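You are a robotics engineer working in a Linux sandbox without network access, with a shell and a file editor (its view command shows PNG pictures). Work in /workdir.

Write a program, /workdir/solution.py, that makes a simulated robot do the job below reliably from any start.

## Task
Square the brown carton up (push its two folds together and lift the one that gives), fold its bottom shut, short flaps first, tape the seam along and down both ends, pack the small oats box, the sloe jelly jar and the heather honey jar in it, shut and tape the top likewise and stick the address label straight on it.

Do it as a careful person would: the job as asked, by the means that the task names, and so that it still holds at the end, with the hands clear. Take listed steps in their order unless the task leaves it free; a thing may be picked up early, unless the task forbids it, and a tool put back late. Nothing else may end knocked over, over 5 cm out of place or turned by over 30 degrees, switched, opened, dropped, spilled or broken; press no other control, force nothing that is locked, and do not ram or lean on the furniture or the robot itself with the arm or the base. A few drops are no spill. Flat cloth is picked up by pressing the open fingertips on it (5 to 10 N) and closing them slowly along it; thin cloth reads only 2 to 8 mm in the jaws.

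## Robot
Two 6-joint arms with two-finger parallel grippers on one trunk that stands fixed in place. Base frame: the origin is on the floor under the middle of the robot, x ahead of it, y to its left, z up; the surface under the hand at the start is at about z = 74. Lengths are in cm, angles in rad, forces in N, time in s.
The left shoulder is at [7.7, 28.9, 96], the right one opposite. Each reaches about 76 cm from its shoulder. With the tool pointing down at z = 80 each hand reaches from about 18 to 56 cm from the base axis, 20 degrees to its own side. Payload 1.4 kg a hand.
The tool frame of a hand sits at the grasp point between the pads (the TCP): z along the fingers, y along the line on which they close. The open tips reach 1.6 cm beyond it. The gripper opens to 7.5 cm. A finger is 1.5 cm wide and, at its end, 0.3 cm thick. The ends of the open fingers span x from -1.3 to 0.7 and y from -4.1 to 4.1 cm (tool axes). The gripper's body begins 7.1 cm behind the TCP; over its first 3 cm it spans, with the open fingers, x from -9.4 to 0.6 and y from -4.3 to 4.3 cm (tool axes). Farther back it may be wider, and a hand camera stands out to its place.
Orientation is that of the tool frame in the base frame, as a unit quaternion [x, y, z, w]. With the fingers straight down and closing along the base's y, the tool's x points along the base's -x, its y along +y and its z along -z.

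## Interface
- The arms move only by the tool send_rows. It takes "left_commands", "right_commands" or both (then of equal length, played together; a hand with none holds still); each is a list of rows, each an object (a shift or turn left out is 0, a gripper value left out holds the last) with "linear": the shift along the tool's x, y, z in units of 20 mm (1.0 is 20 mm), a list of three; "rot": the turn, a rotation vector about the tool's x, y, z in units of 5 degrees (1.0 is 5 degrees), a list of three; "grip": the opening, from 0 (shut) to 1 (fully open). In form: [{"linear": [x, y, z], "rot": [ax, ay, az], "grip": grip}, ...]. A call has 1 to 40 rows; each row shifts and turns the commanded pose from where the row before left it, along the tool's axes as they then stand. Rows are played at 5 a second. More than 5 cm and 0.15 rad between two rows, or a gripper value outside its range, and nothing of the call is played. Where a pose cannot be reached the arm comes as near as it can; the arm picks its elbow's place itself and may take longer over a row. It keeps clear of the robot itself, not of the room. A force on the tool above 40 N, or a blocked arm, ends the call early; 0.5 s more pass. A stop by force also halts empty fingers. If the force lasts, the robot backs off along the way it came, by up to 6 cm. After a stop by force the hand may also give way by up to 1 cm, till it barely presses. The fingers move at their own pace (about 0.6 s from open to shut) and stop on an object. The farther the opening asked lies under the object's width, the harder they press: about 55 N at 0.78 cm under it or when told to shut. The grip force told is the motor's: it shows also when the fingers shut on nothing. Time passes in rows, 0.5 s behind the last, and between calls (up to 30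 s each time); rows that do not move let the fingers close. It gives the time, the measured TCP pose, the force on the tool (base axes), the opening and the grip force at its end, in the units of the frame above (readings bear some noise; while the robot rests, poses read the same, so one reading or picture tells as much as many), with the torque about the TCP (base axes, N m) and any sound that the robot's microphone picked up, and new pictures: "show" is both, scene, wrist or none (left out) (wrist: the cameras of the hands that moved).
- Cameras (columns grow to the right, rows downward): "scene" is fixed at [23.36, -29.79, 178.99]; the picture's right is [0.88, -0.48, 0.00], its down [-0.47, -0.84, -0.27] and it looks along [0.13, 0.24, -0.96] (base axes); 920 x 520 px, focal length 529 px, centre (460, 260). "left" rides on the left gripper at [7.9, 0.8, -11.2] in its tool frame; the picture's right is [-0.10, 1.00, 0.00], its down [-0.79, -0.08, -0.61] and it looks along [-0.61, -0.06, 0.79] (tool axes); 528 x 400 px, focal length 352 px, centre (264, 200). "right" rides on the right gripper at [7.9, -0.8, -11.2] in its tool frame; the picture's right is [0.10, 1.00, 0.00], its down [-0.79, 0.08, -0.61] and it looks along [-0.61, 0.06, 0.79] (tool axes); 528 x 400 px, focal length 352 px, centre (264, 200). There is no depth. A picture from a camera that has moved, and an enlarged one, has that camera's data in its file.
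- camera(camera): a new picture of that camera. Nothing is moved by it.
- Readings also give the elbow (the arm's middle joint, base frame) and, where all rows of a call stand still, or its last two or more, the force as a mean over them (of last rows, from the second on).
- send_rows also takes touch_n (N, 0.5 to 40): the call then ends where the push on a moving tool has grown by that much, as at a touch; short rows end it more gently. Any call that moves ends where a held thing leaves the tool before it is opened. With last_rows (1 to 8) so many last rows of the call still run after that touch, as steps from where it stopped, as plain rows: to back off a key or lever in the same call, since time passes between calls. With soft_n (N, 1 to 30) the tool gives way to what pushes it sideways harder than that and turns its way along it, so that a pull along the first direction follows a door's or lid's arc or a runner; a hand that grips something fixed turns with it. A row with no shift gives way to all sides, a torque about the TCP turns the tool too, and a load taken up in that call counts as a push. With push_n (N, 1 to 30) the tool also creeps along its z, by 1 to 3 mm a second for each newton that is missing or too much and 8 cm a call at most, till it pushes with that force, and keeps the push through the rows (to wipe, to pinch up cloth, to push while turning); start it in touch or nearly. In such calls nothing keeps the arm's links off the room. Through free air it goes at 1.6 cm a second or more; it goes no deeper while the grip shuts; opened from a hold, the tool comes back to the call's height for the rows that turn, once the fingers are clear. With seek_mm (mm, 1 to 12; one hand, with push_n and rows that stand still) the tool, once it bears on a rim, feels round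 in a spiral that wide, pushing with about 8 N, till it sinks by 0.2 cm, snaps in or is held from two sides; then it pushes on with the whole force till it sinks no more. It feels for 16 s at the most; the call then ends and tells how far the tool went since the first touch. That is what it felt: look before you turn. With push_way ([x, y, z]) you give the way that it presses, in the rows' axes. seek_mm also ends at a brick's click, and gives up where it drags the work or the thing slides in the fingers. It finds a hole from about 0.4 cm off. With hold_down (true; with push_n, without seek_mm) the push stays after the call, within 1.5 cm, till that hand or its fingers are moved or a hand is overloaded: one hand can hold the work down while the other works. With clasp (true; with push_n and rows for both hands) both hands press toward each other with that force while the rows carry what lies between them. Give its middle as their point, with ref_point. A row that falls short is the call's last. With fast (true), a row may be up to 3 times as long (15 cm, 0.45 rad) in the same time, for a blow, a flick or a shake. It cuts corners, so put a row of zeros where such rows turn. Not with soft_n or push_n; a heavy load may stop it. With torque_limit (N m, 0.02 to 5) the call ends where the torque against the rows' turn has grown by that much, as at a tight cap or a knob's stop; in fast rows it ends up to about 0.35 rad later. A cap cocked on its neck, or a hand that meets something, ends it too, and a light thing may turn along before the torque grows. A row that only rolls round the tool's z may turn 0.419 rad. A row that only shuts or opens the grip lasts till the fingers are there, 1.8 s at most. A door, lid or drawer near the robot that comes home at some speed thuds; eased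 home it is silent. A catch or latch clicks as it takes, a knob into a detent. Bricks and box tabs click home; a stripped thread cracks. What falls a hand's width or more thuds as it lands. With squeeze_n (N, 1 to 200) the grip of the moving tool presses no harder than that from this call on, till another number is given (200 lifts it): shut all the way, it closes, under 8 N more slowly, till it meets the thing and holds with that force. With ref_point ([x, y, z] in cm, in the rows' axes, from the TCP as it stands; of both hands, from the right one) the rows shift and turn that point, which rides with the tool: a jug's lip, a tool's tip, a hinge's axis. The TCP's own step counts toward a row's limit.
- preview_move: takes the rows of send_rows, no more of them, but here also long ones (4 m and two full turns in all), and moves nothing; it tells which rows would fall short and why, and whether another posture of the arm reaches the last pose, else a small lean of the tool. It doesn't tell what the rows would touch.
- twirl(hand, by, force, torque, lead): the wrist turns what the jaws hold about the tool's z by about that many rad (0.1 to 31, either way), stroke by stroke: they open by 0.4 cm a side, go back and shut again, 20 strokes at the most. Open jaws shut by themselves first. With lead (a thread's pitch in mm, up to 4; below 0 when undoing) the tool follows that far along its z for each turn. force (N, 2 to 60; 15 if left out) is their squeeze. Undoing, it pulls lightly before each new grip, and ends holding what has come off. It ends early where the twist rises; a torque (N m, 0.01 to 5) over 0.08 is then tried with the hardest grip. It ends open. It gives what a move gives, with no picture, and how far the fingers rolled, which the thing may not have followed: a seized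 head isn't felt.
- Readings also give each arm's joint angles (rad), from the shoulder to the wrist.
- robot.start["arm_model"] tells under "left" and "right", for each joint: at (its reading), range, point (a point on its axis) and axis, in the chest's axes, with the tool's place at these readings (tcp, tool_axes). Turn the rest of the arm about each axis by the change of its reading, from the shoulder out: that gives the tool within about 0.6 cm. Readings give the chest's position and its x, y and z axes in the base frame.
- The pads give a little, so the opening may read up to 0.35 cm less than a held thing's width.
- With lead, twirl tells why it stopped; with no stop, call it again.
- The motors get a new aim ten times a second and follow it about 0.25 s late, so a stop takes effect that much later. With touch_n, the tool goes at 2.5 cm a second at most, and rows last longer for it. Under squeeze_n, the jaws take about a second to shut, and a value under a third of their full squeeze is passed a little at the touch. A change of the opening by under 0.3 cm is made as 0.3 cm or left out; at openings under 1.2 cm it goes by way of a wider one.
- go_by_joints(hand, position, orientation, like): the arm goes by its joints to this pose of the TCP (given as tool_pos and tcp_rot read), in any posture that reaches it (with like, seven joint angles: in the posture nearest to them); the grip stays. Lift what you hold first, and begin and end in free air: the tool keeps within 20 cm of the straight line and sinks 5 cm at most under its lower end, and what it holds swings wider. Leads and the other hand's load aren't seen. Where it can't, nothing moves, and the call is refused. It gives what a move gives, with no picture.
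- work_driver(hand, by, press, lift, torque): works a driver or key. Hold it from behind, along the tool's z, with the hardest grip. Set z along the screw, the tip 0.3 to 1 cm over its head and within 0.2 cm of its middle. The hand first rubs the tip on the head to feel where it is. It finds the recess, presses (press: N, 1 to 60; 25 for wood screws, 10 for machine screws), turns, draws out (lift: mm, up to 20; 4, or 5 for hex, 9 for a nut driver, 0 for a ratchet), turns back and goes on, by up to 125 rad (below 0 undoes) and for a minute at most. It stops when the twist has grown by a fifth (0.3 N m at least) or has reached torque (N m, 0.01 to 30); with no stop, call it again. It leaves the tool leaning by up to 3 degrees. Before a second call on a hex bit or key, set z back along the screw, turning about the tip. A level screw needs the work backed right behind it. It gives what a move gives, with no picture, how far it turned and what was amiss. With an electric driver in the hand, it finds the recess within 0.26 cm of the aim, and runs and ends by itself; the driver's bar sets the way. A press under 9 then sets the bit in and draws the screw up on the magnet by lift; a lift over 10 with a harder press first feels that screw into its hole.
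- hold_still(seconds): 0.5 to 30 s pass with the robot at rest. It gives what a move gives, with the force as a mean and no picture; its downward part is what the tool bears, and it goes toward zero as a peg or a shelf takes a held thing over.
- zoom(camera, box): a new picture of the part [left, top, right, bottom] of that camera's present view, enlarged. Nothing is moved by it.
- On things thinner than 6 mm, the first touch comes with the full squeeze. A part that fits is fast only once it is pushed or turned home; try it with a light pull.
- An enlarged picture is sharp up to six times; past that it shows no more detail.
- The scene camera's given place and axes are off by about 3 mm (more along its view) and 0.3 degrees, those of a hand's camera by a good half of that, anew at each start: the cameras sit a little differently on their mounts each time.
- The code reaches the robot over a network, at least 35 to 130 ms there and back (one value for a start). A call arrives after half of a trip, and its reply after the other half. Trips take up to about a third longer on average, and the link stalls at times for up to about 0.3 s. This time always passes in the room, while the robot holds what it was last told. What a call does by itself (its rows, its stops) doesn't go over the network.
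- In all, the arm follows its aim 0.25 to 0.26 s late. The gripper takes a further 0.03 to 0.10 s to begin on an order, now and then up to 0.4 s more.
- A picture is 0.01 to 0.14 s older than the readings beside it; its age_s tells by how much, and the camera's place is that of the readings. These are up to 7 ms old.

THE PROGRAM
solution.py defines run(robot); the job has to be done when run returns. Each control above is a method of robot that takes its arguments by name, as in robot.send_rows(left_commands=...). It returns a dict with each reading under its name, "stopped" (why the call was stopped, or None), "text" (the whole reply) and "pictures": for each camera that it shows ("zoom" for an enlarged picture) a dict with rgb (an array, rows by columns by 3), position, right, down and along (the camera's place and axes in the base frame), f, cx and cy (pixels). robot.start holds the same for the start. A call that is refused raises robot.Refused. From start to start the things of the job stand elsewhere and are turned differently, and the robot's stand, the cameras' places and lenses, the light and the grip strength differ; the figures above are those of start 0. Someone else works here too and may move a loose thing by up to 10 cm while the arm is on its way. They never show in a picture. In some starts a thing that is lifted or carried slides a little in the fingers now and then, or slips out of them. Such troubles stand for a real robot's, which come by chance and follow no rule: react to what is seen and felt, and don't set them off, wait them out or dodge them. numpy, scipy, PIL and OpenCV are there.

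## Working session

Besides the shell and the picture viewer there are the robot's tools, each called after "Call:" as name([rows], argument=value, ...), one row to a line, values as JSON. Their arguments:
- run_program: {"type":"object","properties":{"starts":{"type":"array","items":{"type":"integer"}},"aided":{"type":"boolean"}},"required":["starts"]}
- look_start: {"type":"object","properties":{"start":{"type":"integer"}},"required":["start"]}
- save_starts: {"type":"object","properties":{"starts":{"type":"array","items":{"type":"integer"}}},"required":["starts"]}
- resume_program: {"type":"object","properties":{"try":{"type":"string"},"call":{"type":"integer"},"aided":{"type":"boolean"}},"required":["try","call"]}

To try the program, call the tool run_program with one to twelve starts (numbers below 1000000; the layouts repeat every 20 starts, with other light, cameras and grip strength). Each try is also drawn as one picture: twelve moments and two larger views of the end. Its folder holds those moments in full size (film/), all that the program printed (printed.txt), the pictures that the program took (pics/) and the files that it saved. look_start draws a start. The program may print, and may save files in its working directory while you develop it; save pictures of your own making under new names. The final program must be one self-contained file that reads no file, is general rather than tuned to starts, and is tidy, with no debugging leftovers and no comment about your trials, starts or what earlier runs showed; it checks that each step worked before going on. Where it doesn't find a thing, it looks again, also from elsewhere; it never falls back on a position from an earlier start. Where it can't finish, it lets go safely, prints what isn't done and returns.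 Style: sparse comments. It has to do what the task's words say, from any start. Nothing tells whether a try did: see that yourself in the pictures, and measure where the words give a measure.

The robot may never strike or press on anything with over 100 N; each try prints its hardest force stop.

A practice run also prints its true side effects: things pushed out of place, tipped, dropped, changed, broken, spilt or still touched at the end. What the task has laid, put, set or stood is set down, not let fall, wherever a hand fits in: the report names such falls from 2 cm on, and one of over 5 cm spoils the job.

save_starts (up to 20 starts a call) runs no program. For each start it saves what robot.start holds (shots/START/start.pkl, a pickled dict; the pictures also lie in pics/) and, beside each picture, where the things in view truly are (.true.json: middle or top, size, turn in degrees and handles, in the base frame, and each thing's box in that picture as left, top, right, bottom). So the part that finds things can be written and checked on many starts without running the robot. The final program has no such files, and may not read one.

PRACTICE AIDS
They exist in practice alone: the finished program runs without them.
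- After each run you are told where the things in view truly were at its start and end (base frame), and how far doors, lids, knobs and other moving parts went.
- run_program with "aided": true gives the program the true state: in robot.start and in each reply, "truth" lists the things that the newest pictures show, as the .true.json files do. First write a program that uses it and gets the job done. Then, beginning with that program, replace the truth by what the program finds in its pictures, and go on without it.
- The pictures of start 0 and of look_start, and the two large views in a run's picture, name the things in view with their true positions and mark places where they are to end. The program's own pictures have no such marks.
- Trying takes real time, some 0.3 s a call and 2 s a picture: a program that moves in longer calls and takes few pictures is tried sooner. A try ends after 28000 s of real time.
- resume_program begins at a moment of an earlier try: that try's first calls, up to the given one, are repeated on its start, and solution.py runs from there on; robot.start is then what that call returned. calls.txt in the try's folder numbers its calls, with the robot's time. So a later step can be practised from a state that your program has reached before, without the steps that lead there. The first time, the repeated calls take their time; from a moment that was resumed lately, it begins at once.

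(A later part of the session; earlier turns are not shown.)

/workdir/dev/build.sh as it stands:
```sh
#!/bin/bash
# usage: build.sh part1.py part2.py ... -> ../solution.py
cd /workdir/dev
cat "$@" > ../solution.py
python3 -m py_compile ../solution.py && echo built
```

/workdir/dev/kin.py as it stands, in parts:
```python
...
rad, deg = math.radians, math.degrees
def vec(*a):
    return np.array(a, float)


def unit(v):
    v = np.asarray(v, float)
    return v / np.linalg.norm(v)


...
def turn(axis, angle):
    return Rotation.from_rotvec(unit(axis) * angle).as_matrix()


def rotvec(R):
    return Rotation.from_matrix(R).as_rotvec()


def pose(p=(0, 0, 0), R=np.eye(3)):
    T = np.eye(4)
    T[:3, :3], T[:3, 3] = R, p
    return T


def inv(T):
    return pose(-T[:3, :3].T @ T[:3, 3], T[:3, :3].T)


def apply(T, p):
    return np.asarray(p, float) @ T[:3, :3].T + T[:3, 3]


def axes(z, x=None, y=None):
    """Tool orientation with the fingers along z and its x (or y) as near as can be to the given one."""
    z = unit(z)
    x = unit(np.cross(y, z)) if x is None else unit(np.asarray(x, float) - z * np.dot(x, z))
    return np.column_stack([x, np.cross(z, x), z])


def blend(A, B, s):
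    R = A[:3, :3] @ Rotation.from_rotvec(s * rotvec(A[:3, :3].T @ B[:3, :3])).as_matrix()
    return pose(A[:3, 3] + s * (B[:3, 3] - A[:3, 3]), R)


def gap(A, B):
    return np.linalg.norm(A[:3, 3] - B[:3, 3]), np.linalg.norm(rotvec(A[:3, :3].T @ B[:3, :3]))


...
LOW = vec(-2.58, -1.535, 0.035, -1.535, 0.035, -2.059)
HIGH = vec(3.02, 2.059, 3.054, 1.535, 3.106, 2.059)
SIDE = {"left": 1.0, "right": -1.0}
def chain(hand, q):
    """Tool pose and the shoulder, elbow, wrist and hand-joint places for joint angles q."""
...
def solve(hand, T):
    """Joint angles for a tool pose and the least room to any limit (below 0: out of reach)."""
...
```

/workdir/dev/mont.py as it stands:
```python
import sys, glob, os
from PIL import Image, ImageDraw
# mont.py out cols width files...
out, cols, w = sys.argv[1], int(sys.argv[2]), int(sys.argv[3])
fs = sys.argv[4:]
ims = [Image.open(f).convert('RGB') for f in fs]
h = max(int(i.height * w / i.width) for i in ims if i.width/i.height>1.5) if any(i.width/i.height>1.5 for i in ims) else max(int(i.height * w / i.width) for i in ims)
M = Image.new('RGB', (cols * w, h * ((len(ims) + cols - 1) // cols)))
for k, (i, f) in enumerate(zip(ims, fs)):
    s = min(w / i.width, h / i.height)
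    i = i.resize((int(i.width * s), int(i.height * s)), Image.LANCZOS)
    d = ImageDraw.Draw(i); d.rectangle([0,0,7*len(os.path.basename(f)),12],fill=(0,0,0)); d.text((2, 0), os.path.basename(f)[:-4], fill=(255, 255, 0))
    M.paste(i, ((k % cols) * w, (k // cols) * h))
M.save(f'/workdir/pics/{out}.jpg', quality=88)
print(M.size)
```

View /workdir/pics/z.jpg

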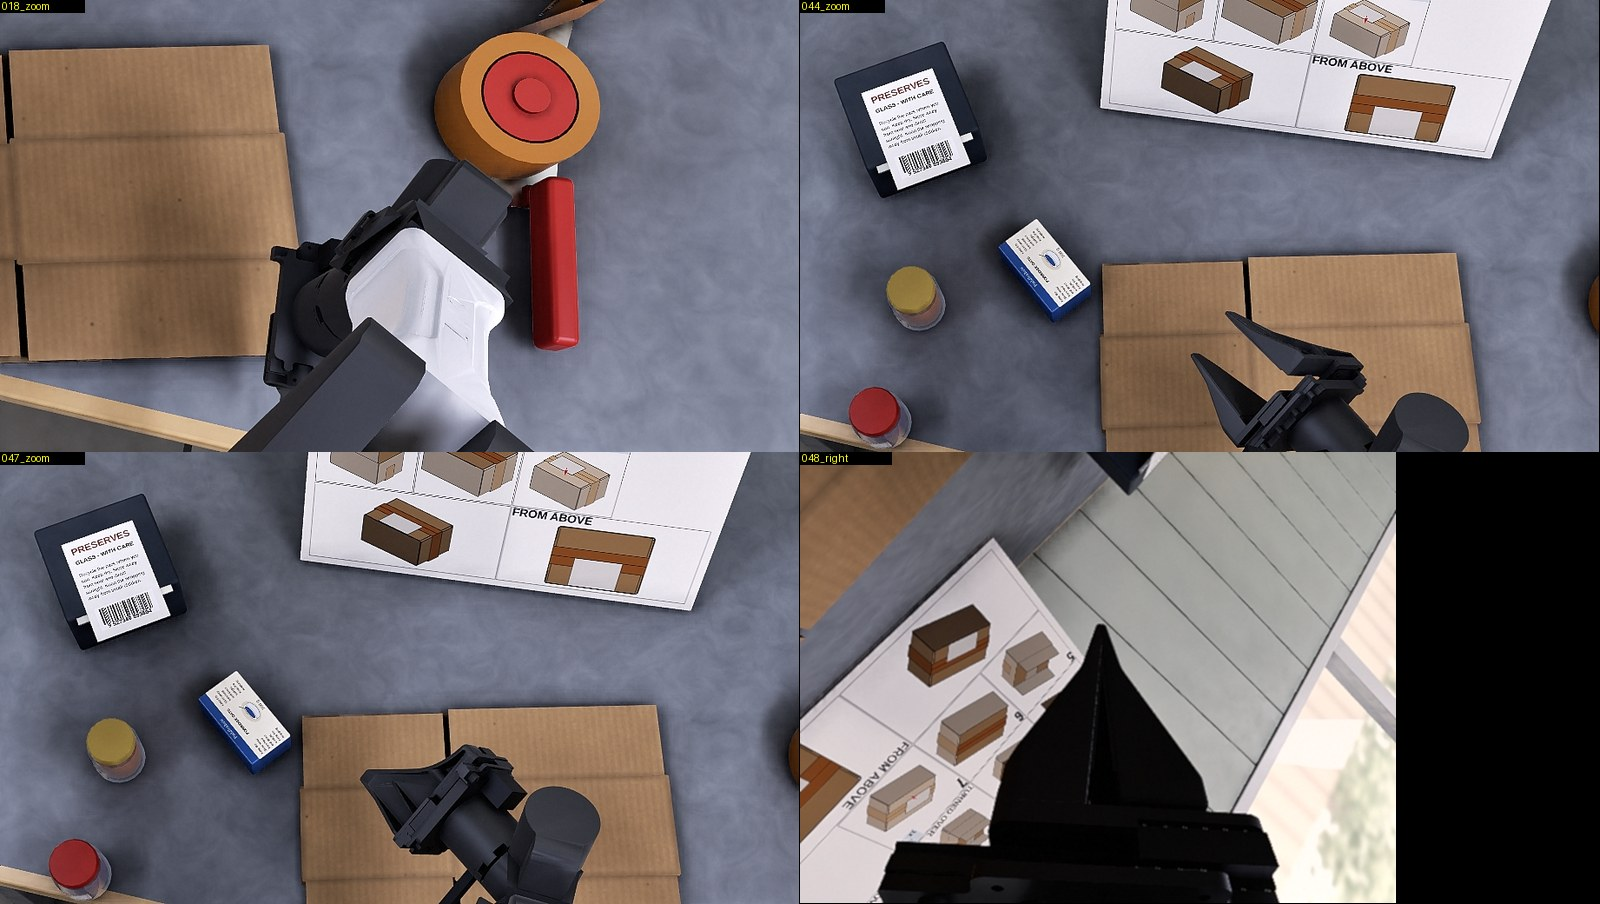

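```bash
cd /workdir/dev && cat > rig.py <<'EOF'


# ---------------------------------------------------------------- motion

DOWN = axes(-Z, x=-X)
OPENING = 7.5


class Failed(Exception):
    pass


class Rig:
    """Keeps both arms' commanded poses and turns waypoints into rows."""

    def __init__(self, robot):
        self.robot, self.last = robot, robot.start
        self.aim = {h: self.at(h) for h in SIDE}
        self.opening = {h: None for h in SIDE}

    def at(self, hand):
        return pose(self.last[hand + "_tool_pos"], Rotation.from_quat(self.last[hand + "_tcp_rot"]).as_matrix())

    def force(self, hand):
        return vec(*self.last[hand + "_contact_force"])

    def width(self, hand):
        return self.last[hand + "_width"]

    def play(self, paths, grips=None, **options):
        """Plays one pose a row for each hand. Gives the reason of a stop, or None."""
        n = max(len(p) for p in paths.values())
        paths = {h: [self.aim[h]] + list(p) + [p[-1]] * (n - len(p)) for h, p in paths.items()}
        for first in range(0, n, 40):
            call = {}
            for h, path in paths.items():
                rows = []
                for i in range(first, min(first + 40, n)):
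                    step = inv(path[i]) @ path[i + 1]
                    row = {"linear": (step[:3, 3] / 2).tolist(), "rot": (rotvec(step[:3, :3]) / rad(5)).tolist()}
                    if grips and grips.get(h) is not None:
                        g = grips[h][min(i, len(grips[h]) - 1)] if np.ndim(grips[h]) else grips[h]
                        row["grip"] = float(np.clip(g / OPENING, 0, 1))
                    rows.append(row)
                call[h + "_commands"] = rows
            self.last = self.robot.send_rows(**call, **options)
            stop = self.last["stopped"]
            for h, path in paths.items():
                part = path[first:first + 41]
                self.aim[h] = self.nearest(h, part) if stop else part[-1]
            if stop:
                return stop
        return None

    def nearest(self, hand, path):
        here = self.at(hand)
        fine = [blend(a, b, s) for a, b in zip(path, path[1:]) for s in np.linspace(0, 1, 11)]
        return min(fine, key=lambda T: gap(T, here)[0] + 5 * gap(T, here)[1])

    def move(self, left=None, right=None, speed=15.0, spin=0.6, grips=None, rest=0, **options):
        """Straight moves through waypoints; with both hands, their legs are played together."""
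        ways = {h: [w] if np.ndim(w) == 2 else list(w) for h, w in (("left", left), ("right", right)) if w is not None}
        legs = max(len(w) for w in ways.values())
        paths, at = {h: [] for h in ways}, dict(self.aim)
        for k in range(legs):
            to = {h: w[min(k, len(w) - 1)] for h, w in ways.items()}
            n = max(max(gap(at[h], to[h])[0] / min(speed / 5, 4.9), gap(at[h], to[h])[1] / min(spin / 5, 0.147)) for h in ways)
            n = max(1, math.ceil(n - 1e-6))
            for h in ways:
                paths[h] += [blend(at[h], to[h], (i + 1) / n) for i in range(n)]
            at.update(to)
        for h in paths:
            paths[h] += [paths[h][-1]] * rest
            room = min(solve(h, T)[1] for T in paths[h])
            if room < -0.02:
                bad = min(paths[h], key=lambda T: solve(h, T)[1])
                print("  ! out of reach", h, np.round(bad[:3, 3], 1), np.round(solve(h, bad)[0], 2))
        return self.play(paths, grips, **options)

    def go(self, hand, way, grip=None, **options):
        return self.move(**{hand: way}, grips={hand: grip}, **options)

    def swing(self, left=None, right=None, grips=None, speed=22.0, **options):
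        """Moves through waypoints by the joints."""
        ways = {}
        for h, w in (("left", left), ("right", right)):
            if w is not None:
                qs = [np.clip(solve(h, T)[0], LOW, HIGH) for T in [self.aim[h]] + ([w] if np.ndim(w) == 2 else list(w))]
                fine = [chain(h, a + (b - a) * s)[0] for a, b in zip(qs, qs[1:]) for s in np.linspace(0, 1, 101)]
                path, at = [], self.aim[h]
                for T, after in zip(fine, fine[1:]):
                    d, a = gap(at, after)
                    if d > speed / 5 or a > 0.14:
                        path.append(T)
                        at = T
                ways[h] = path + [fine[-1]]
        return self.play(ways, grips, **options)

    def jaws(self, hand, opening, **options):
        return self.play({hand: [self.aim[hand]] * 2}, {hand: opening}, **options)

    def shift(self, hand, by, **options):
        return self.go(hand, pose(by) @ self.aim[hand], **options)

    def settle(self, hand, goal, tries=2, within=0.2):
        """Takes up the lag of the soft joints."""
        for _ in range(tries):
            here = self.at(hand)
            d, a = gap(here, goal)
            if d < within and a < 0.02:
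                break
            aim = self.aim[hand]
            self.go(hand, pose(aim[:3, 3] + goal[:3, 3] - here[:3, 3], goal[:3, :3] @ here[:3, :3].T @ aim[:3, :3]))

    def picture(self, camera, box=None):
        if box is None:
            return self.robot.camera(camera=camera)["pictures"][camera]
        return self.robot.zoom(camera=camera, box=[int(round(b)) for b in box])["pictures"]["zoom"]


def project(pic, p):
    d = np.asarray(p, float) - pic["position"]
    depth = d @ pic["along"]
    return np.stack([pic["cx"] + pic["f"] * (d @ pic["right"]) / depth, pic["cy"] + pic["f"] * (d @ pic["down"]) / depth], -1)


def ray(pic, uv):
    uv = np.asarray(uv, float)
    return (pic["along"] + (uv[..., :1] - pic["cx"]) / pic["f"] * pic["right"] + (uv[..., 1:] - pic["cy"]) / pic["f"] * pic["down"])


def on_level(pic, uv, z):
    d = ray(pic, uv)
    return pic["position"] + d * (z - pic["position"][2]) / d[..., 2:]


def mount(hand):
    s = SIDE[hand]
    return vec(7.9, 0.8 * s, -11.2), axes(vec(-0.61, -0.06 * s, 0.79), x=vec(-0.10 * s, 1, 0))
EOF
cat > dbg.py <<'EOF'


import pickle, os
np.set_printoptions(precision=2, suppress=True, linewidth=160)
def show(rig, tag, hands=('left','right')):
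    s = f"[{rig.last['time']:.1f}] {tag}"
    for h in hands:
        T, C = rig.at(h), rig.aim[h]
        s += f" | {h[0]} {np.round(T[:3,3],1)} e{np.round(T[:3,3]-C[:3,3],1)} r{deg(gap(T,C)[1]):.1f} F{np.round(rig.force(h)).astype(int)} w{rig.width(h):.2f}"
    if rig.last['stopped']: s += ' STOP ' + rig.last['stopped'][:110]
    t = rig.last['text']
    for line in t.split('\n'):
        if not (line.startswith(('time','left_','right_','chest','left joints','right joints','stopped'))): s += ' // ' + line[:200]
    print(s)
_scene = {}
def snap(rig, c, span=50):
    if 'p' not in _scene:
        _scene['p'] = rig.robot.start.get('pictures',{}).get('scene') or rig.picture('scene')
    p = _scene['p']
    u, v = project(p, c); k = p['f'] / ((np.asarray(c)-p['position'])@p['along']) * span / 2
    kx = k*920/520
    u = np.clip(u, min(kx,460), 920-min(kx,460)); v = np.clip(v, min(k,260), 520-min(k,260))
    return rig.picture('scene', [max(0,u-kx), max(0,v-k), min(920,u+kx), min(520,v+k)])
def truth(rig, name, fresh=None):
    src = fresh if fresh is not None else rig.last
    for t in src.get('truth') or []:
        if t['name'] == name: return t
def carton_state(rig, tag=''):
    T = rig.robot.zoom(camera='scene', box=[0,0,920,520]).get('truth') if False else rig._truth
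    s = tag
    for t in T:
        n = t['name']
        if n == 'brown carton': s += f" front{t['centre']} yaw{t['yaw']} tilt{t['tilt']}"
        elif n.startswith('brown carton') and 'now' in t: s += ' ' + ''.join(w[0] if w not in('bottom','top','back') else {'bottom':'B','top':'T','back':'k'}[w] for w in n.split()[2:]) + f"={t['now']:.0f}"
        elif n == 'red tape gun': s += f" gun{t['centre']} yaw{t['yaw']} tilt{t['tilt']}"
    print('   truth:', s)
_pic0 = Rig.picture
def _pic(self, camera, box=None):
    r = self.robot.camera(camera=camera) if box is None else self.robot.zoom(camera=camera, box=[int(round(b)) for b in box])
    self._truth = r.get('truth') or []
    return r['pictures'][camera if box is None else 'zoom']
Rig.picture = _pic
def view_pose(hand, target, dirs, dists=(24,28,20,32), row=90):
    """best reachable tool pose whose camera sees target at the given row, looking along one of dirs"""
    p, Rm = mount(hand)
    best = None
    for d in dirs:
        d = unit(d)
        for dist in dists:
            for roll in np.arange(0, 360, 15):
                x0 = np.cross(d, Z) if abs(d[2]) < 0.99 else Y
                Rc = axes(d, x=turn(d, rad(roll)) @ x0) @ turn(X, -math.atan((200-row)/352))
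                R = Rc @ Rm.T
                T = pose(np.asarray(target) - d*dist - R @ p, R)
                q, room = solve(hand, T)
                low = min(apply(T, vec(a,b,c))[2] for a,b,c in [(0,4,2),(0,-4,2),(-9.4,4.5,-7),(-9.4,-4.5,-7),(9,0,-11)])
                sc = min(room,0.3) - 0.02*abs(q[5]) - 0.002*abs(dist-dists[0]) - max(0, 78-low)
                if best is None or sc > best[0]: best = (sc, T)
    if best[0] < -0.04: print('  ! view pose poor', best[0])
    return best[1]
EOF
cat > e2.py <<'EOF'

def run(robot):
    rig = Rig(robot)
    rig.swing(right=pose((38,-10,100),DOWN), left=pose((30,35,100),DOWN))
    snap(rig,(48,-57,77),36)
    print([t for t in rig._truth if 'gun' in t['name']])
    tip = vec(59,-59,77)
    hi = pose((36,-55,100),DOWN)
    for d in [(0.5,0,-1),(0.2,-1,-0.7),(0.4,-1,-0.35),(0.5,0.8,-0.7),(0.6,1,-0.3)]:
        T = view_pose('right', tip, [d])
        rig.swing(right=[pose((0,0,8))@rig.aim['right'],pose((0,0,10))@T,T]); show(rig,'view',['right'])
        rig.picture('right'); print([t for t in rig._truth if 'gun' in t['name']])
        rig.picture('right',[164,15,364,165])
EOF
./build.sh kin.py rig.py dbg.py e2.py; python3 - <<'EOF'
import json,numpy as np
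exec(open('/workdir/dev/kin.py').read()+open('/workdir/dev/rig.py').read())
p=json.load(open('/workdir/shots/8/pics/000_scene.json')); p={k:np.array(v) for k,v in p.items()}
for uv,z in [((799,192),79.8),((768,242),79.8),((778,280),78.5),((778,351),78.5)]: print(on_level(p,uv,z))
EOF
```

```text
built
[ 70.16251082 -68.03709159  79.8       ]
[ 59.37533022 -63.35317207  79.8       ]
[ 53.3199189  -66.19459707  78.5       ]
[ 40.86971118 -67.11023841  78.5       ]
```

```bash
cd /workdir/dev; python3 - <<'EOF'
import json,numpy as np
exec(open('/workdir/dev/kin.py').read()+open('/workdir/dev/rig.py').read())
from PIL import Image
for s in range(20):
    p=json.load(open(f'/workdir/shots/{s}/pics/000_scene.json')); p={k:np.array(v) for k,v in p.items()}
    im=np.array(Image.open(f'/workdir/shots/{s}/pics/000_scene.png').convert('RGB')).astype(float)
    m=((im[...,0]>1.9*im[...,1])&(im[...,0]>1.6*im[...,2])&(im[...,0]>70)&(im[...,2]>0.7*im[...,1])).astype(np.uint8)
    n,l,st,c=cv2.connectedComponentsWithStats(m)
    print(s,[(int(st[i,4]),np.round(on_level(p,c[i],79)[:2],0).tolist()) for i in range(1,n) if st[i,4]>150 and on_level(p,c[i],79)[1]<-35])
EOF
```

```text
0 [(1394, [51.0, -59.0]), (489, [42.0, -60.0])]
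1 [(1224, [49.0, -64.0]), (944, [36.0, -64.0])]
2 []
3 [(1790, [54.0, -51.0]), (1945, [43.0, -57.0])]
4 [(973, [44.0, -58.0]), (808, [34.0, -66.0])]
5 [(268, [44.0, -66.0])]
6 [(678, [42.0, -48.0]), (200, [26.0, -55.0])]
7 []
8 [(1202, [60.0, -64.0]), (1020, [47.0, -67.0])]
9 [(610, [50.0, -59.0]), (635, [40.0, -67.0])]
10 [(1512, [42.0, -64.0]), (830, [32.0, -67.0])]
11 [(1177, [47.0, -39.0]), (930, [35.0, -44.0])]
12 [(518, [62.0, -58.0]), (596, [51.0, -64.0])]
13 [(1660, [47.0, -59.0]), (1515, [35.0, -63.0])]
14 [(1530, [58.0, -57.0])]
15 [(1515, [52.0, -59.0]), (700, [43.0, -64.0])]
16 [(1179, [61.0, -57.0]), (844, [50.0, -63.0])]
17 [(614, [49.0, -67.0]), (582, [36.0, -70.0])]
18 [(796, [43.0, -55.0]), (974, [32.0, -60.0])]
19 [(697, [54.0, -62.0])]
```

```bash
cd /workdir/dev && cat > e2.py <<'EOF'

def run(robot):
    rig = Rig(robot)
    rig.swing(right=pose((33,-5,100),DOWN), left=pose((30,35,100),DOWN))
    snap(rig,(47,-41,77),36)
    print([t for t in rig._truth if 'gun' in t['name']])
    tip = vec(56,-41,77)
    for d in [(0.5,0,-1),(0.2,-1,-0.7),(0.5,-1,-0.35),(0.5,0.8,-0.7),(0.6,1,-0.3)]:
        T = view_pose('right', tip, [d])
        rig.swing(right=[pose((0,0,8))@rig.aim['right'],pose((0,0,10))@T,T]); show(rig,'view',['right'])
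        rig.picture('right'); print([t for t in rig._truth if 'gun' in t['name']])
        rig.picture('right',[154,5,374,175])
EOF
./build.sh kin.py rig.py dbg.py e2.py
```

```text
built
```

Call:
run_program(starts=[11], aided=true)

```text
start 11: the program ran to its end; ended at 22 s after 17 calls; force stops 0; side effects: none; picture: runs/004_start11/film.png
truly, at the start (base frame, cm): brown carton middle [34.8, -8.5, 74.2], turned -86.0 degrees; small oats box middle [41.6, 27.5, 75.8], turned 144.0 degrees; brown carton inside top [30.3, -8.9, 81.8], turned -86.0 degrees; sloe jelly jar middle [34.0, 12.8, 77.1], turned -140.0 degrees; heather honey jar middle [44.4, 17.5, 77.1], turned 138.0 degrees; address label middle [56.8, 24.7, 81.5], turned -103.0 degrees; brown carton left bottom flap middle [26.1, -5.7, 74.8], turned to 0.0 degrees (shut 90.0, open 0.0); brown carton front bottom flap middle [25.9, -9.2, 74.2], turned to 0.0 degrees (shut 90.0, open 0.0); brown carton left wall middle [34.5, -5.0, 74.8], turned to 2.0 degrees (shut 90.0, open 0.0); brown carton left top flap middle [43.0, -4.4, 74.8], turned to 0.0 degrees (shut 90.0, open 0.0); brown carton back bottom flap middle [27.1, -24.2, 75.1], turned to 0.0 degrees (shut 90.0, open 0.0); brown carton front top flap middle [43.7, -7.9, 74.2], turned to 0.0 degrees (shut 90.0, open 0.0); brown carton back wall middle [35.9, -23.5, 75.1], turned to 178.0 degrees (shut 90.0, open 0.0); label feeder middle [59.4, 24.1, 77.7], turned -103.0 degrees; brown carton back top flap middle [44.8, -22.8, 75.1], turned to 0.0 degrees (shut 90.0, open 0.0); red tape gun middle [43.7, -40.9, 76.9], turned 12.0 degrees
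truly, at the end (base frame, cm): brown carton middle [34.8, -8.5, 74.2], turned -86.0 degrees; small oats box middle [41.6, 27.5, 75.8], turned 144.0 degrees; brown carton inside top [30.3, -8.9, 81.8], turned -86.0 degrees; sloe jelly jar middle [34.0, 12.8, 77.1], turned -140.0 degrees; heather honey jar middle [44.4, 17.5, 77.1], turned 138.0 degrees; address label middle [56.8, 24.7, 81.5], turned -103.0 degrees; red tape gun middle [43.7, -40.9, 76.9], turned 12.0 degrees; brown carton back top flap middle [44.8, -22.8, 75.1], turned to 0.0 degrees (shut 90.0, open 0.0); brown carton back wall middle [35.9, -23.5, 75.1], turned to 178.0 degrees (shut 90.0, open 0.0); brown carton back bottom flap middle [27.1, -24.2, 75.1], turned to 0.0 degrees (shut 90.0, open 0.0); label feeder middle [59.4, 24.1, 77.7], turned -103.0 degrees; carton leaflet middle [79.4, -19.1, 87.3], turned -89.0 degrees; brown carton front top flap middle [43.7, -7.9, 74.2], turned to 0.0 degrees (shut 90.0, open 0.0)
truly, parts that move: brown carton left bottom flap turns from 90 (shut) to 0 (open) degrees: 0 at the start, 0 to 0 on the way, 0 at the end; brown carton front bottom flap turns from 90 (shut) to 0 (open) degrees: 0 at the start, 0 to 0 on the way, 0 at the end; brown carton left wall turns from 90 (shut) to 0 (open) degrees: 2 at the start, 2 to 2 on the way, 2 at the end; brown carton left top flap turns from 90 (shut) to 0 (open) degrees: 0 at the start, 0 to 0 on the way, 0 at the end; brown carton back bottom flap turns from 90 (shut) to 0 (open) degrees: 0 at the start, 0 to 0 on the way, 0 at the end; brown carton front top flap turns from 90 (shut) to 0 (open) degrees: 0 at the start, 0 to 0 on the way, 0 at the end; brown carton back wall turns from 90 (shut) to 0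 (open) degrees: 178 at the start, 178 to 178 on the way, 178 at the end; brown carton back top flap turns from 90 (shut) to 0 (open) degrees: 0 at the start, 0 to 0 on the way, 0 at the end
[{'name': 'red tape gun', 'centre': [43.7, -40.9, 76.9], 'size': [30.7, 12.5, 5.8], 'yaw': 12.0, 'tilt': 0, 'foot_top_z': [74.0, 79.8], 'handles': [[34.9, -44.6, 76.9]]}]
[5.7] view | r [ 53.3 -38.3  86.6] e[-0.1  0.2 -1.1] r1.1 F[ 8  0 -1] w7.51
[{'name': 'red tape gun', 'centre': [43.7, -40.9, 76.9], 'size': [30.7, 12.5, 5.8], 'yaw': 12.0, 'tilt': 0, 'foot_top_z': [74.0, 79.8], 'handles': [[34.9, -44.6, 76.9]]}]
[10.6] view | r [ 54.7 -34.3  85.3] e[ 0.  -0.1 -0.7] r1.1 F[7 1 0] w7.51
[{'name': 'red tape gun', 'centre': [43.7, -40.9, 76.9], 'size': [30.7, 12.5, 5.8], 'yaw': 12.0, 'tilt': 0, 'foot_top_z': [74.0, 79.8], 'handles': [[34.9, -44.6, 76.9]]}]
[13.3] view | r [ 53.8 -31.7  84. ] e[0.4 0.1 0.9] r1.6 F[0 0 0] w7.51
[{'name': 'red tape gun', 'centre': [43.7, -40.9, 76.9], 'size': [30.7, 12.5, 5.8], 'yaw': 12.0, 'tilt': 0, 'foot_top_z': [74.0, 79.8], 'handles': [[34.9, -44.6, 76.9]]}]
[18.9] view | r [ 51.7 -46.   85.6] e[ 0.   0.  -0.5] r1.0 F[ 3 -2  1] w7.51
[{'name': 'red tape gun', 'centre': [43.7, -40.9, 76.9], 'size': [30.7, 12.5, 5.8], 'yaw': 12.0, 'tilt': 0, 'foot_top_z': [74.0, 79.8], 'handles': [[34.9, -44.6, 76.9]]}]
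[21.2] view | r [ 50.5 -49.   83.8] e[ 0.3 -0.3  0.8] r1.1 F[ 2 -1  2] w7.51
[{'name': 'red tape gun', 'centre': [43.7, -40.9, 76.9], 'size': [30.7, 12.5, 5.8], 'yaw': 12.0, 'tilt': 0, 'foot_top_z': [74.0, 79.8], 'handles': [[34.9, -44.6, 76.9]]}]
```

```bash
cd /workdir/dev; cat > m.sh <<'EOF'
#!/bin/bash
# m.sh cols width [glob-pattern [slice]] : montage of the latest run's pictures
R=${RUN:-$(ls -d /workdir/runs/* | sort -V | tail -1)}
cd $R/pics
F=$(ls ${3:-*.png} | grep -v '^000_' | sort -V | sed -n "${4:-1,\$}p")
python3 /workdir/dev/mont.py z $1 $2 $F
EOF
chmod +x m.sh; ./m.sh 3 620 '*zoom.png'
```

```text
(1860, 700)
```

View /workdir/pics/z.jpg

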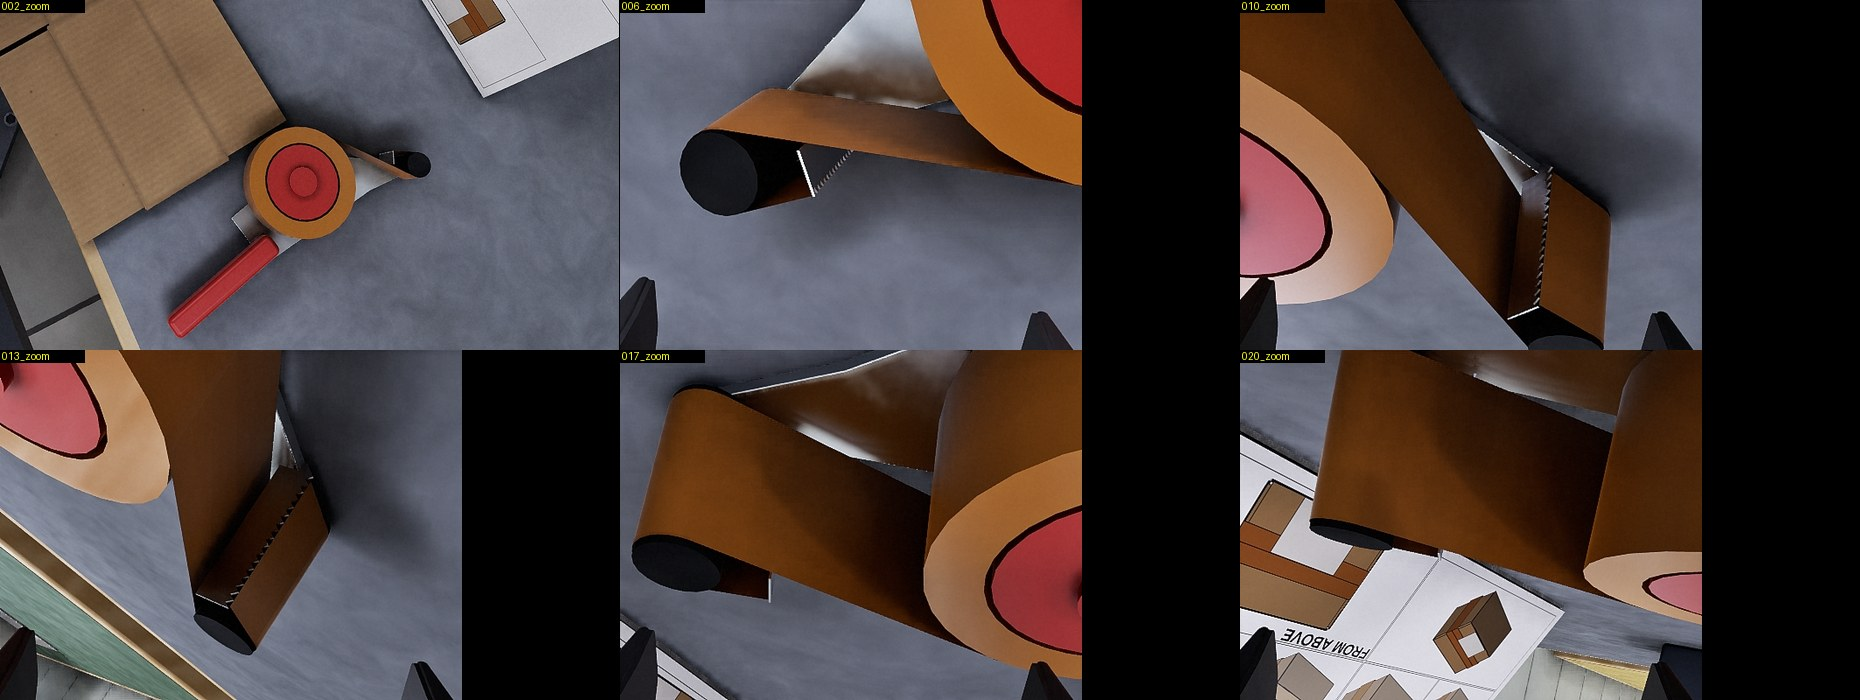

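```bash
cd /workdir/dev; cat > tools.py <<'EOF'
import json, glob, os, sys
exec(open('/workdir/dev/kin.py').read()+open('/workdir/dev/rig.py').read())
from PIL import Image
np.set_printoptions(precision=2, suppress=True, linewidth=160)
def load(f):
    p=json.load(open(f[:-4]+'.json')); p={k:(np.array(v) if isinstance(v,list) else v) for k,v in p.items()}
    p['rgb']=np.array(Image.open(f).convert('RGB')); return p
def latest():
    return sorted(glob.glob('/workdir/runs/*'),key=lambda s:int(os.path.basename(s).split('_')[0]))[-1]
def ortho(p,T,ur,vr,k=20,grid=2):
    us=np.arange(ur[0],ur[1],1/k); vs=np.arange(vr[1],vr[0],-1/k)
    U,V=np.meshgrid(us,vs)
    uv=project(p,apply(T,np.stack([U,V,0*U],-1))).astype(np.float32)-0.5
    im=cv2.remap(p['rgb'],uv[...,0],uv[...,1],cv2.INTER_CUBIC)
    if grid:
        o=im.copy()
        for u in np.arange(math.ceil(ur[0]/grid)*grid,ur[1],grid):
            x=int(round((u-ur[0])*k)); cv2.line(o,(x,0),(x,o.shape[0]),(0,255,0),1); cv2.putText(im,f'{u:g}',(x+2,12),0,0.4,(255,255,0));cv2.putText(o,f'{u:g}',(x+2,12),0,0.4,(255,255,0))
        for v in np.arange(math.ceil(vr[0]/grid)*grid,vr[1],grid):
            y=int(round((vr[1]-v)*k)); cv2.line(o,(0,y),(o.shape[1],y),(0,255,0),1); cv2.putText(im,f'{v:g}',(2,y-2),0,0.4,(255,255,0));cv2.putText(o,f'{v:g}',(2,y-2),0,0.4,(255,255,0))
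        im=cv2.addWeighted(im,0.7,o,0.3,0)
    return im
def save(im,name='z'):
    Image.fromarray(im).save(f'/workdir/pics/{name}.jpg',quality=90)
EOF
python3 - <<'EOF'
from tools import *
p=load(latest()+'/pics/002_zoom.png')
T=pose((34.9,-44.6,79.7),turn(Z,rad(12)))
save(ortho(p,T,(-9,27),(-5,11),40,1))
EOF
```

```text
(no output)
```

View /workdir/pics/z.jpg

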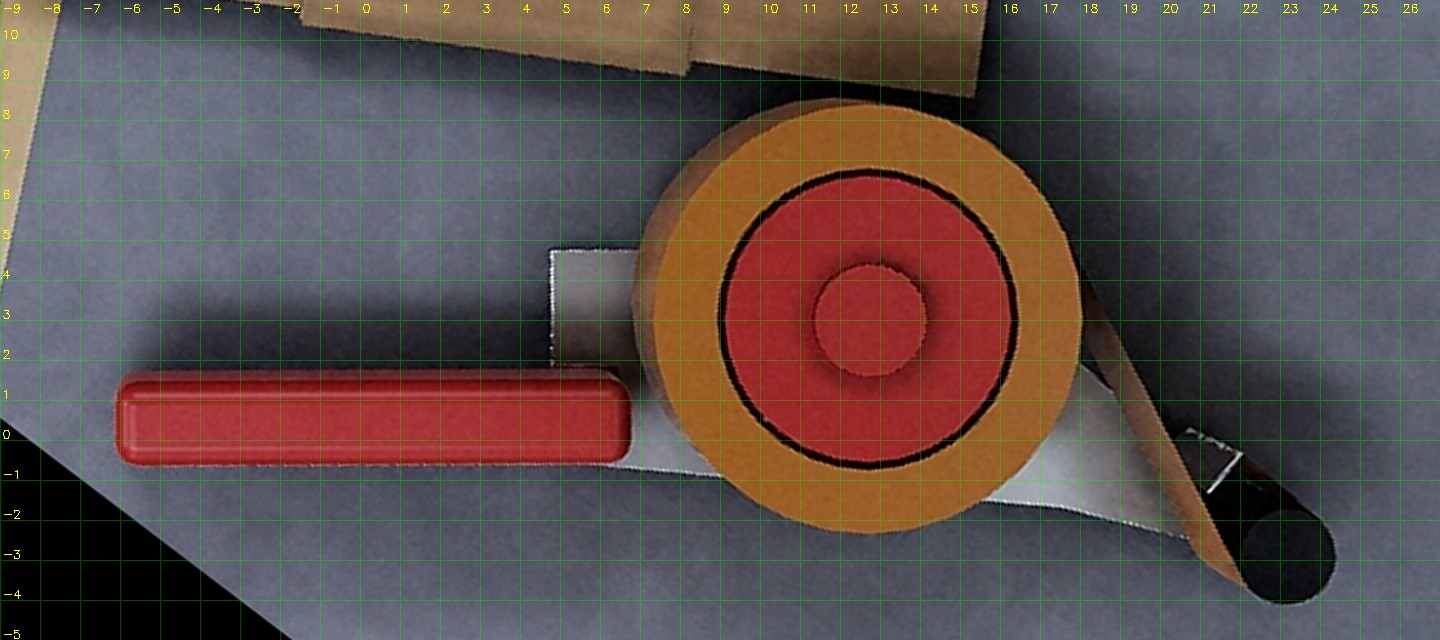

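```bash
cd /workdir/dev && cat >> dbg.py <<'EOF'
TIP = vec(-0.2, 0, 1.6)
def tip(p, R, at=TIP):
    return pose(np.asarray(p, float) - R @ at, R)
def best_roll(hand, p, z, y):
    c = [tip(p, axes(z, y=s*np.asarray(y))) for s in (1, -1)]
    return max(c, key=lambda T: min(solve(hand, T)[1], 0.3) - 0.01*abs(solve(hand, T)[0][5]))[:3,:3]
EOF
cat > e3.py <<'EOF'

def run(robot):
    rig = Rig(robot)
    t = [t for t in robot.start['truth'] if t['name']=='brown carton back wall'][0]
    yaw = [t for t in robot.start['truth'] if t['name']=='brown carton inside'][0]['yaw']
    e = vec(math.cos(rad(yaw)), math.sin(rad(yaw)), 0); n = np.cross(Z, e)
    c = vec(*t['centre'][:2], 74) - 15*e
    Lf, Rf = c - 11*e, c + 26*e
    RL = best_roll('left', Lf, -Z*math.cos(rad(35)) + e*math.sin(rad(35)), e)
    RR = best_roll('right', Rf, -Z*math.cos(rad(45)) - e*math.sin(rad(45)), e)
    rig.swing(left=tip(Lf-1.5*e+12*Z, RL), right=tip(Rf+2*e+12*Z, RR), grips={'left':0,'right':0}); show(rig,'over')
    rig.move(left=tip(Lf-1.5*e+2*Z, RL), right=tip(Rf+2*e+2*Z, RR)); show(rig,'near')
    rig.move(left=tip(Lf-1.5*e-0.9*Z, RL), right=tip(Rf+2*e-0.9*Z, RR), speed=5); show(rig,'down')
    snap(rig, c+7*e+5*Z); carton_state(rig)
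    rig.move(left=tip(Lf-0.0*e-0.7*Z, RL), right=tip(Rf-1.0*e-0.5*Z, RR), speed=5); show(rig,'push')
    snap(rig, c+7*e+5*Z); carton_state(rig)
    H = c+11*e
    arc = lambda a: tip(H + 13*(e*math.cos(rad(a)) + Z*math.sin(rad(a))), RR)
    rig.move(right=arc(2), speed=4); show(rig,'2'); snap(rig, c+7*e+5*Z); carton_state(rig)
    for a in (15,45,70,90,110):
        rig.move(right=[arc(a-10),arc(a)], speed=6); show(rig,f'{a}'); snap(rig, c+7*e+5*Z); carton_state(rig)
    rig.move(right=[arc(90),arc(70),arc(50),pose(6*e)@arc(45)], speed=8); show(rig,'back'); snap(rig, c+7*e+5*Z); carton_state(rig)
EOF
./build.sh kin.py rig.py dbg.py e3.py; cat > p.sh <<'EOF'
#!/bin/bash
R=${RUN:-$(ls -d /workdir/runs/* | sort -V | tail -1)}
cut -c1-${2:-260} $R/printed.txt | head -${1:-100}
EOF
chmod +x p.sh
```

```text
built
```

Call:
run_program(starts=[13], aided=true)

```text
start 13: the program ran to its end; ended at 17 s after 20 calls; force stops 0; side effects: none; picture: runs/005_start13/film.png
truly, at the start (base frame, cm): small oats box middle [33.7, 13.1, 75.8], turned -134.0 degrees; brown carton inside top [35.1, -20.0, 81.8], turned -86.0 degrees; sloe jelly jar middle [42.3, 0.0, 77.1], turned -162.0 degrees; heather honey jar middle [56.8, 4.0, 77.1], turned 83.0 degrees; address label middle [50.6, 17.5, 81.5], turned -91.0 degrees; brown carton left bottom flap middle [30.8, -16.8, 74.8], turned to 0.0 degrees (shut 90.0, open 0.0); brown carton front bottom flap middle [30.7, -20.3, 74.2], turned to 0.0 degrees (shut 90.0, open 0.0); brown carton left wall middle [39.3, -16.2, 74.8], turned to 2.0 degrees (shut 90.0, open 0.0); brown carton back bottom flap middle [31.6, -35.3, 75.1], turned to 0.0 degrees (shut 90.0, open 0.0); brown carton back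 wall middle [40.5, -34.7, 75.1], turned to 178.0 degrees (shut 90.0, open 0.0); brown carton left top flap middle [47.8, -15.7, 74.8], turned to 0.0 degrees (shut 90.0, open 0.0); brown carton front top flap middle [48.4, -19.2, 74.2], turned to 0.0 degrees (shut 90.0, open 0.0); brown carton back top flap middle [49.3, -34.1, 75.1], turned to 0.0 degrees (shut 90.0, open 0.0); label feeder middle [53.2, 17.4, 77.7], turned -91.0 degrees; carton leaflet middle [74.1, -27.2, 87.3], turned -85.0 degrees
truly, at the end (base frame, cm): brown carton middle [39.5, -19.7, 74.2], turned -86.0 degrees; small oats box middle [33.7, 13.1, 75.8], turned -134.0 degrees; brown carton inside top [35.1, -20.0, 81.8], turned -86.0 degrees; sloe jelly jar middle [42.3, 0.0, 77.1], turned -162.0 degrees; heather honey jar middle [56.8, 4.0, 77.1], turned 83.0 degrees; address label middle [50.6, 17.5, 81.5], turned -91.0 degrees; brown carton left wall middle [39.3, -16.2, 74.8], turned to 2.0 degrees (shut 90.0, open 0.0); brown carton left top flap middle [47.8, -15.7, 74.8], turned to 0.0 degrees (shut 90.0, open 0.0); brown carton left bottom flap middle [30.8, -16.8, 74.8], turned to 0.0 degrees (shut 90.0, open 0.0); red tape gun middle [44.7, -60.5, 76.9], turned 11.0 degrees; brown carton right wall middle [40.7, -38.2, 74.4], turned to 2.0 degrees (shut 90.0, open 0.0); brown carton front top flap middle [48.4, -19.2, 74.2], turned to 0.0 degrees (shut 90.0, open 0.0); brown carton front bottom flap middle [30.7, -20.3, 74.2], turned to 0.0 degrees (shut 90.0, open 0.0); brown carton right top flap middle [49.2, -37.7, 74.4], turned to -0.0 degrees (shut 90.0, open 0.0); brown carton back wall middle [40.5, -34.7, 75.1], turned to 178.0 degrees (shut 90.0, open 0.0); brown carton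 back top flap middle [49.3, -34.1, 75.1], turned to 0.0 degrees (shut 90.0, open 0.0)
truly, parts that move: brown carton left bottom flap turns from 90 (shut) to 0 (open) degrees: 0 at the start, 0 to 0 on the way, 0 at the end; brown carton front bottom flap turns from 90 (shut) to 0 (open) degrees: 0 at the start, 0 to 0 on the way, 0 at the end; brown carton left wall turns from 90 (shut) to 0 (open) degrees: 2 at the start, 2 to 2 on the way, 2 at the end; brown carton back bottom flap turns from 90 (shut) to 0 (open) degrees: 0 at the start, 0 to 0 on the way, 0 at the end; brown carton back wall turns from 90 (shut) to 0 (open) degrees: 178 at the start, 178 to 178 on the way, 178 at the end; brown carton left top flap turns from 90 (shut) to 0 (open) degrees: 0 at the start, 0 to 0 on the way, 0 at the end; brown carton front top flap turns from 90 (shut) to 0 (open) degrees: 0 at the start, 0 to 0 on the way, 0 at the end; brown carton back top flap turns from 90 (shut) to 0 (open) degrees: 0 at the start, 0 to 0 on the way, 0 at the end
ight [ 41.1 -41.   84.3] [-0.63  0.8   1.51  1.41  1.    2.27]
[12.5] 45 | l [38.6 -7.3 82.4] e[0.1 0.6 7.8] r0.7 F[-2  2  0] w0.00 | r [ 42.9 -48.3  85.5] e[ 1.7 -7.3  1.2] r14.2 F[ 1 -2 -1] w0.00 // right hand out of reach, approached as far as the arm can: row 2 (row 2: joint 6 at its end (1 is at the shoulder); short by 1.2 cm and 0.017 rad)
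   truth:  front[39.5, -19.7, 74.2] yaw-86.0 tilt0 lw=2 lTf=0 lBf=0 gun[44.7, -60.5, 76.9] yaw11.0 tilt0 fTf=0 fBf=0 kw=178 kTf=0 kBf=0
  ! out of reach right [ 40.8 -36.3  87.3] [-0.53  0.63  1.67  1.36  0.95  2.37]
[13.6] 70 | l [38.6 -7.3 82.4] e[0.1 0.6 7.8] r0.7 F[-2  2  0] w0.00 | r [ 42.4 -47.3  86. ] e[  1.6 -11.1  -1.3] r13.8 F[ 2 -2 -1] w0.00 // right hand out of reach, approached as far as the arm can: row 2 (row 2: joint 6 at its end (1 is at the shoulder); short by 1.2 cm and 0.0 rad)
   truth:  front[39.5, -19.7, 74.2] yaw-86.0 tilt0 lw=2 lTf=0 lBf=0 gun[44.7, -60.5, 76.9] yaw11.0 tilt0 kw=178 fTf=0 fBf=0 kTf=0 kBf=0
  ! out of reach right [ 40.5 -31.8  88.1] [-0.42  0.52  1.8   1.26  0.9   2.49]
[14.7] 90 | l [38.6 -7.3 82.4] e[0.1 0.6 7.8] r0.7 F[-2  2  1] w0.00 | r [ 42.1 -46.3  86.3] e[  1.6 -14.5  -1.9] r14.0 F[ 2 -2  0] w0.00 // right hand out of reach, approached as far as the arm can: row 2 (row 2: joint 6 at its end (1 is at the shoulder); short by 1.3 cm and 0.017 rad)
   truth:  front[39.5, -19.7, 74.2] yaw-86.0 tilt0 lw=2 lTf=0 lBf=0 kw=178 gun[44.7, -60.5, 76.9] yaw11.0 tilt0 fTf=0 fBf=0 kTf=0 kBf=0
  ! out of reach right [ 40.2 -27.4  87.3] [-0.3   0.45  1.94  1.1   0.85  2.64]
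[15.7] 110 | l [38.6 -7.3 82.4] e[0.1 0.6 7.8] r0.7 F[-1  2  0] w0.00 | r [ 41.7 -45.4  86. ] e[  1.5 -18.   -1.4] r13.9 F[ 2 -2  0] w0.00 // right hand out of reach, approached as far as the arm can: row 2 (row 2: joint 6 at its end (1 is at the shoulder); short by 1.3 cm and 0.017 rad)
   truth:  front[39.5, -19.7, 74.2] yaw-86.0 tilt0 lw=2 lTf=0 lBf=0 kw=178 fTf=0 fBf=0 gun[44.7, -60.5, 76.9] yaw11.0 tilt0 kTf=0 kBf=0
  ! out of reach right [ 40.3 -28.9  87.6] [-0.34  0.47  1.9   1.16  0.87  2.59]
[17.0] back | l [38.6 -7.3 82.4] e[0.1 0.6 7.8] r0.7 F[-2  2  1] w0.00 | r [ 42.5 -48.4  87.8] e[ 1.  -1.4  3.5] r15.3 F[-3  3  1] w0.00 // right hand out of reach, approached as far as the arm can: row 3 (row 3: joint 4 at its end (1 is at the shoulder); short by 0.9 cm and 0.0 rad)
   truth:  front[39.5, -19.7, 74.2] yaw-86.0 tilt0 lw=2 lTf=0 lBf=0 gun[44.7, -60.5, 76.9] yaw11.0 tilt0 fTf=0 fBf=0 kw=178 kTf=0 kBf=0
```

```bash
cd /workdir/dev; ./p.sh 8; ./m.sh 3 620
```

```text
[5.7] over | l [38.2 -5.8 87.6] e[-0.2  0.5  0.3] r0.6 F[-2  1  0] w0.00 | r [ 44.6 -51.4  85.8] e[-0.   0.   0.2] r1.2 F[ 2 -2  0] w0.00
  ! out of reach right [ 41.7 -48.8  77.1] [-0.77  1.18  1.1   1.51  1.08  2.14]
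[6.5] near | l [38.7 -6.2 85.7] e[0.4 0.1 8.4] r1.2 F[0 0 2] w0.00 | r [ 44.4 -51.2  85. ] e[ 2.7 -2.4  7.9] r15.3 F[-2  3  1] w0.00 // right hand out of reach, approached as far as the arm can: row 1 (row 1: joint 4, 6 at its end (1 is at the shoulder); short
  ! out of reach right [ 41.7 -48.8  76.2] [-0.77  1.2   1.09  1.49  1.08  2.14]
[7.7] down | l [38.8 -6.3 82.7] e[0.4 0.  8.3] r1.2 F[1 0 1] w0.00 | r [ 44.4 -51.4  82. ] e[ 2.7 -2.6  7.8] r14.1 F[-2  3  0] w0.00
   truth:  front[39.5, -19.7, 74.2] yaw-86.0 tilt0 gun[44.7, -60.5, 76.9] yaw11.0 tilt0 lw=2 lTf=0 lBf=0 fTf=0 fBf=0 kw=178 kTf=0 kBf=0
  ! out of reach right [ 41.5 -45.8  74.6] [-0.72  1.14  1.28  1.33  1.05  2.18]
[9.0] push | l [38.6 -7.2 82.4] e[0.1 0.6 7.8] r0.7 F[0 1 0] w0.00 | r [ 43.9 -50.3  80.9] e[ 2.4 -4.5  6.2] r13.2 F[ 2 -3 -1] w0.00 // right hand out of reach, approached as far as the arm can: row 3 (row 3: joint 6 at its end (1 is at the shoulder); short by
(1860, 1050)
```

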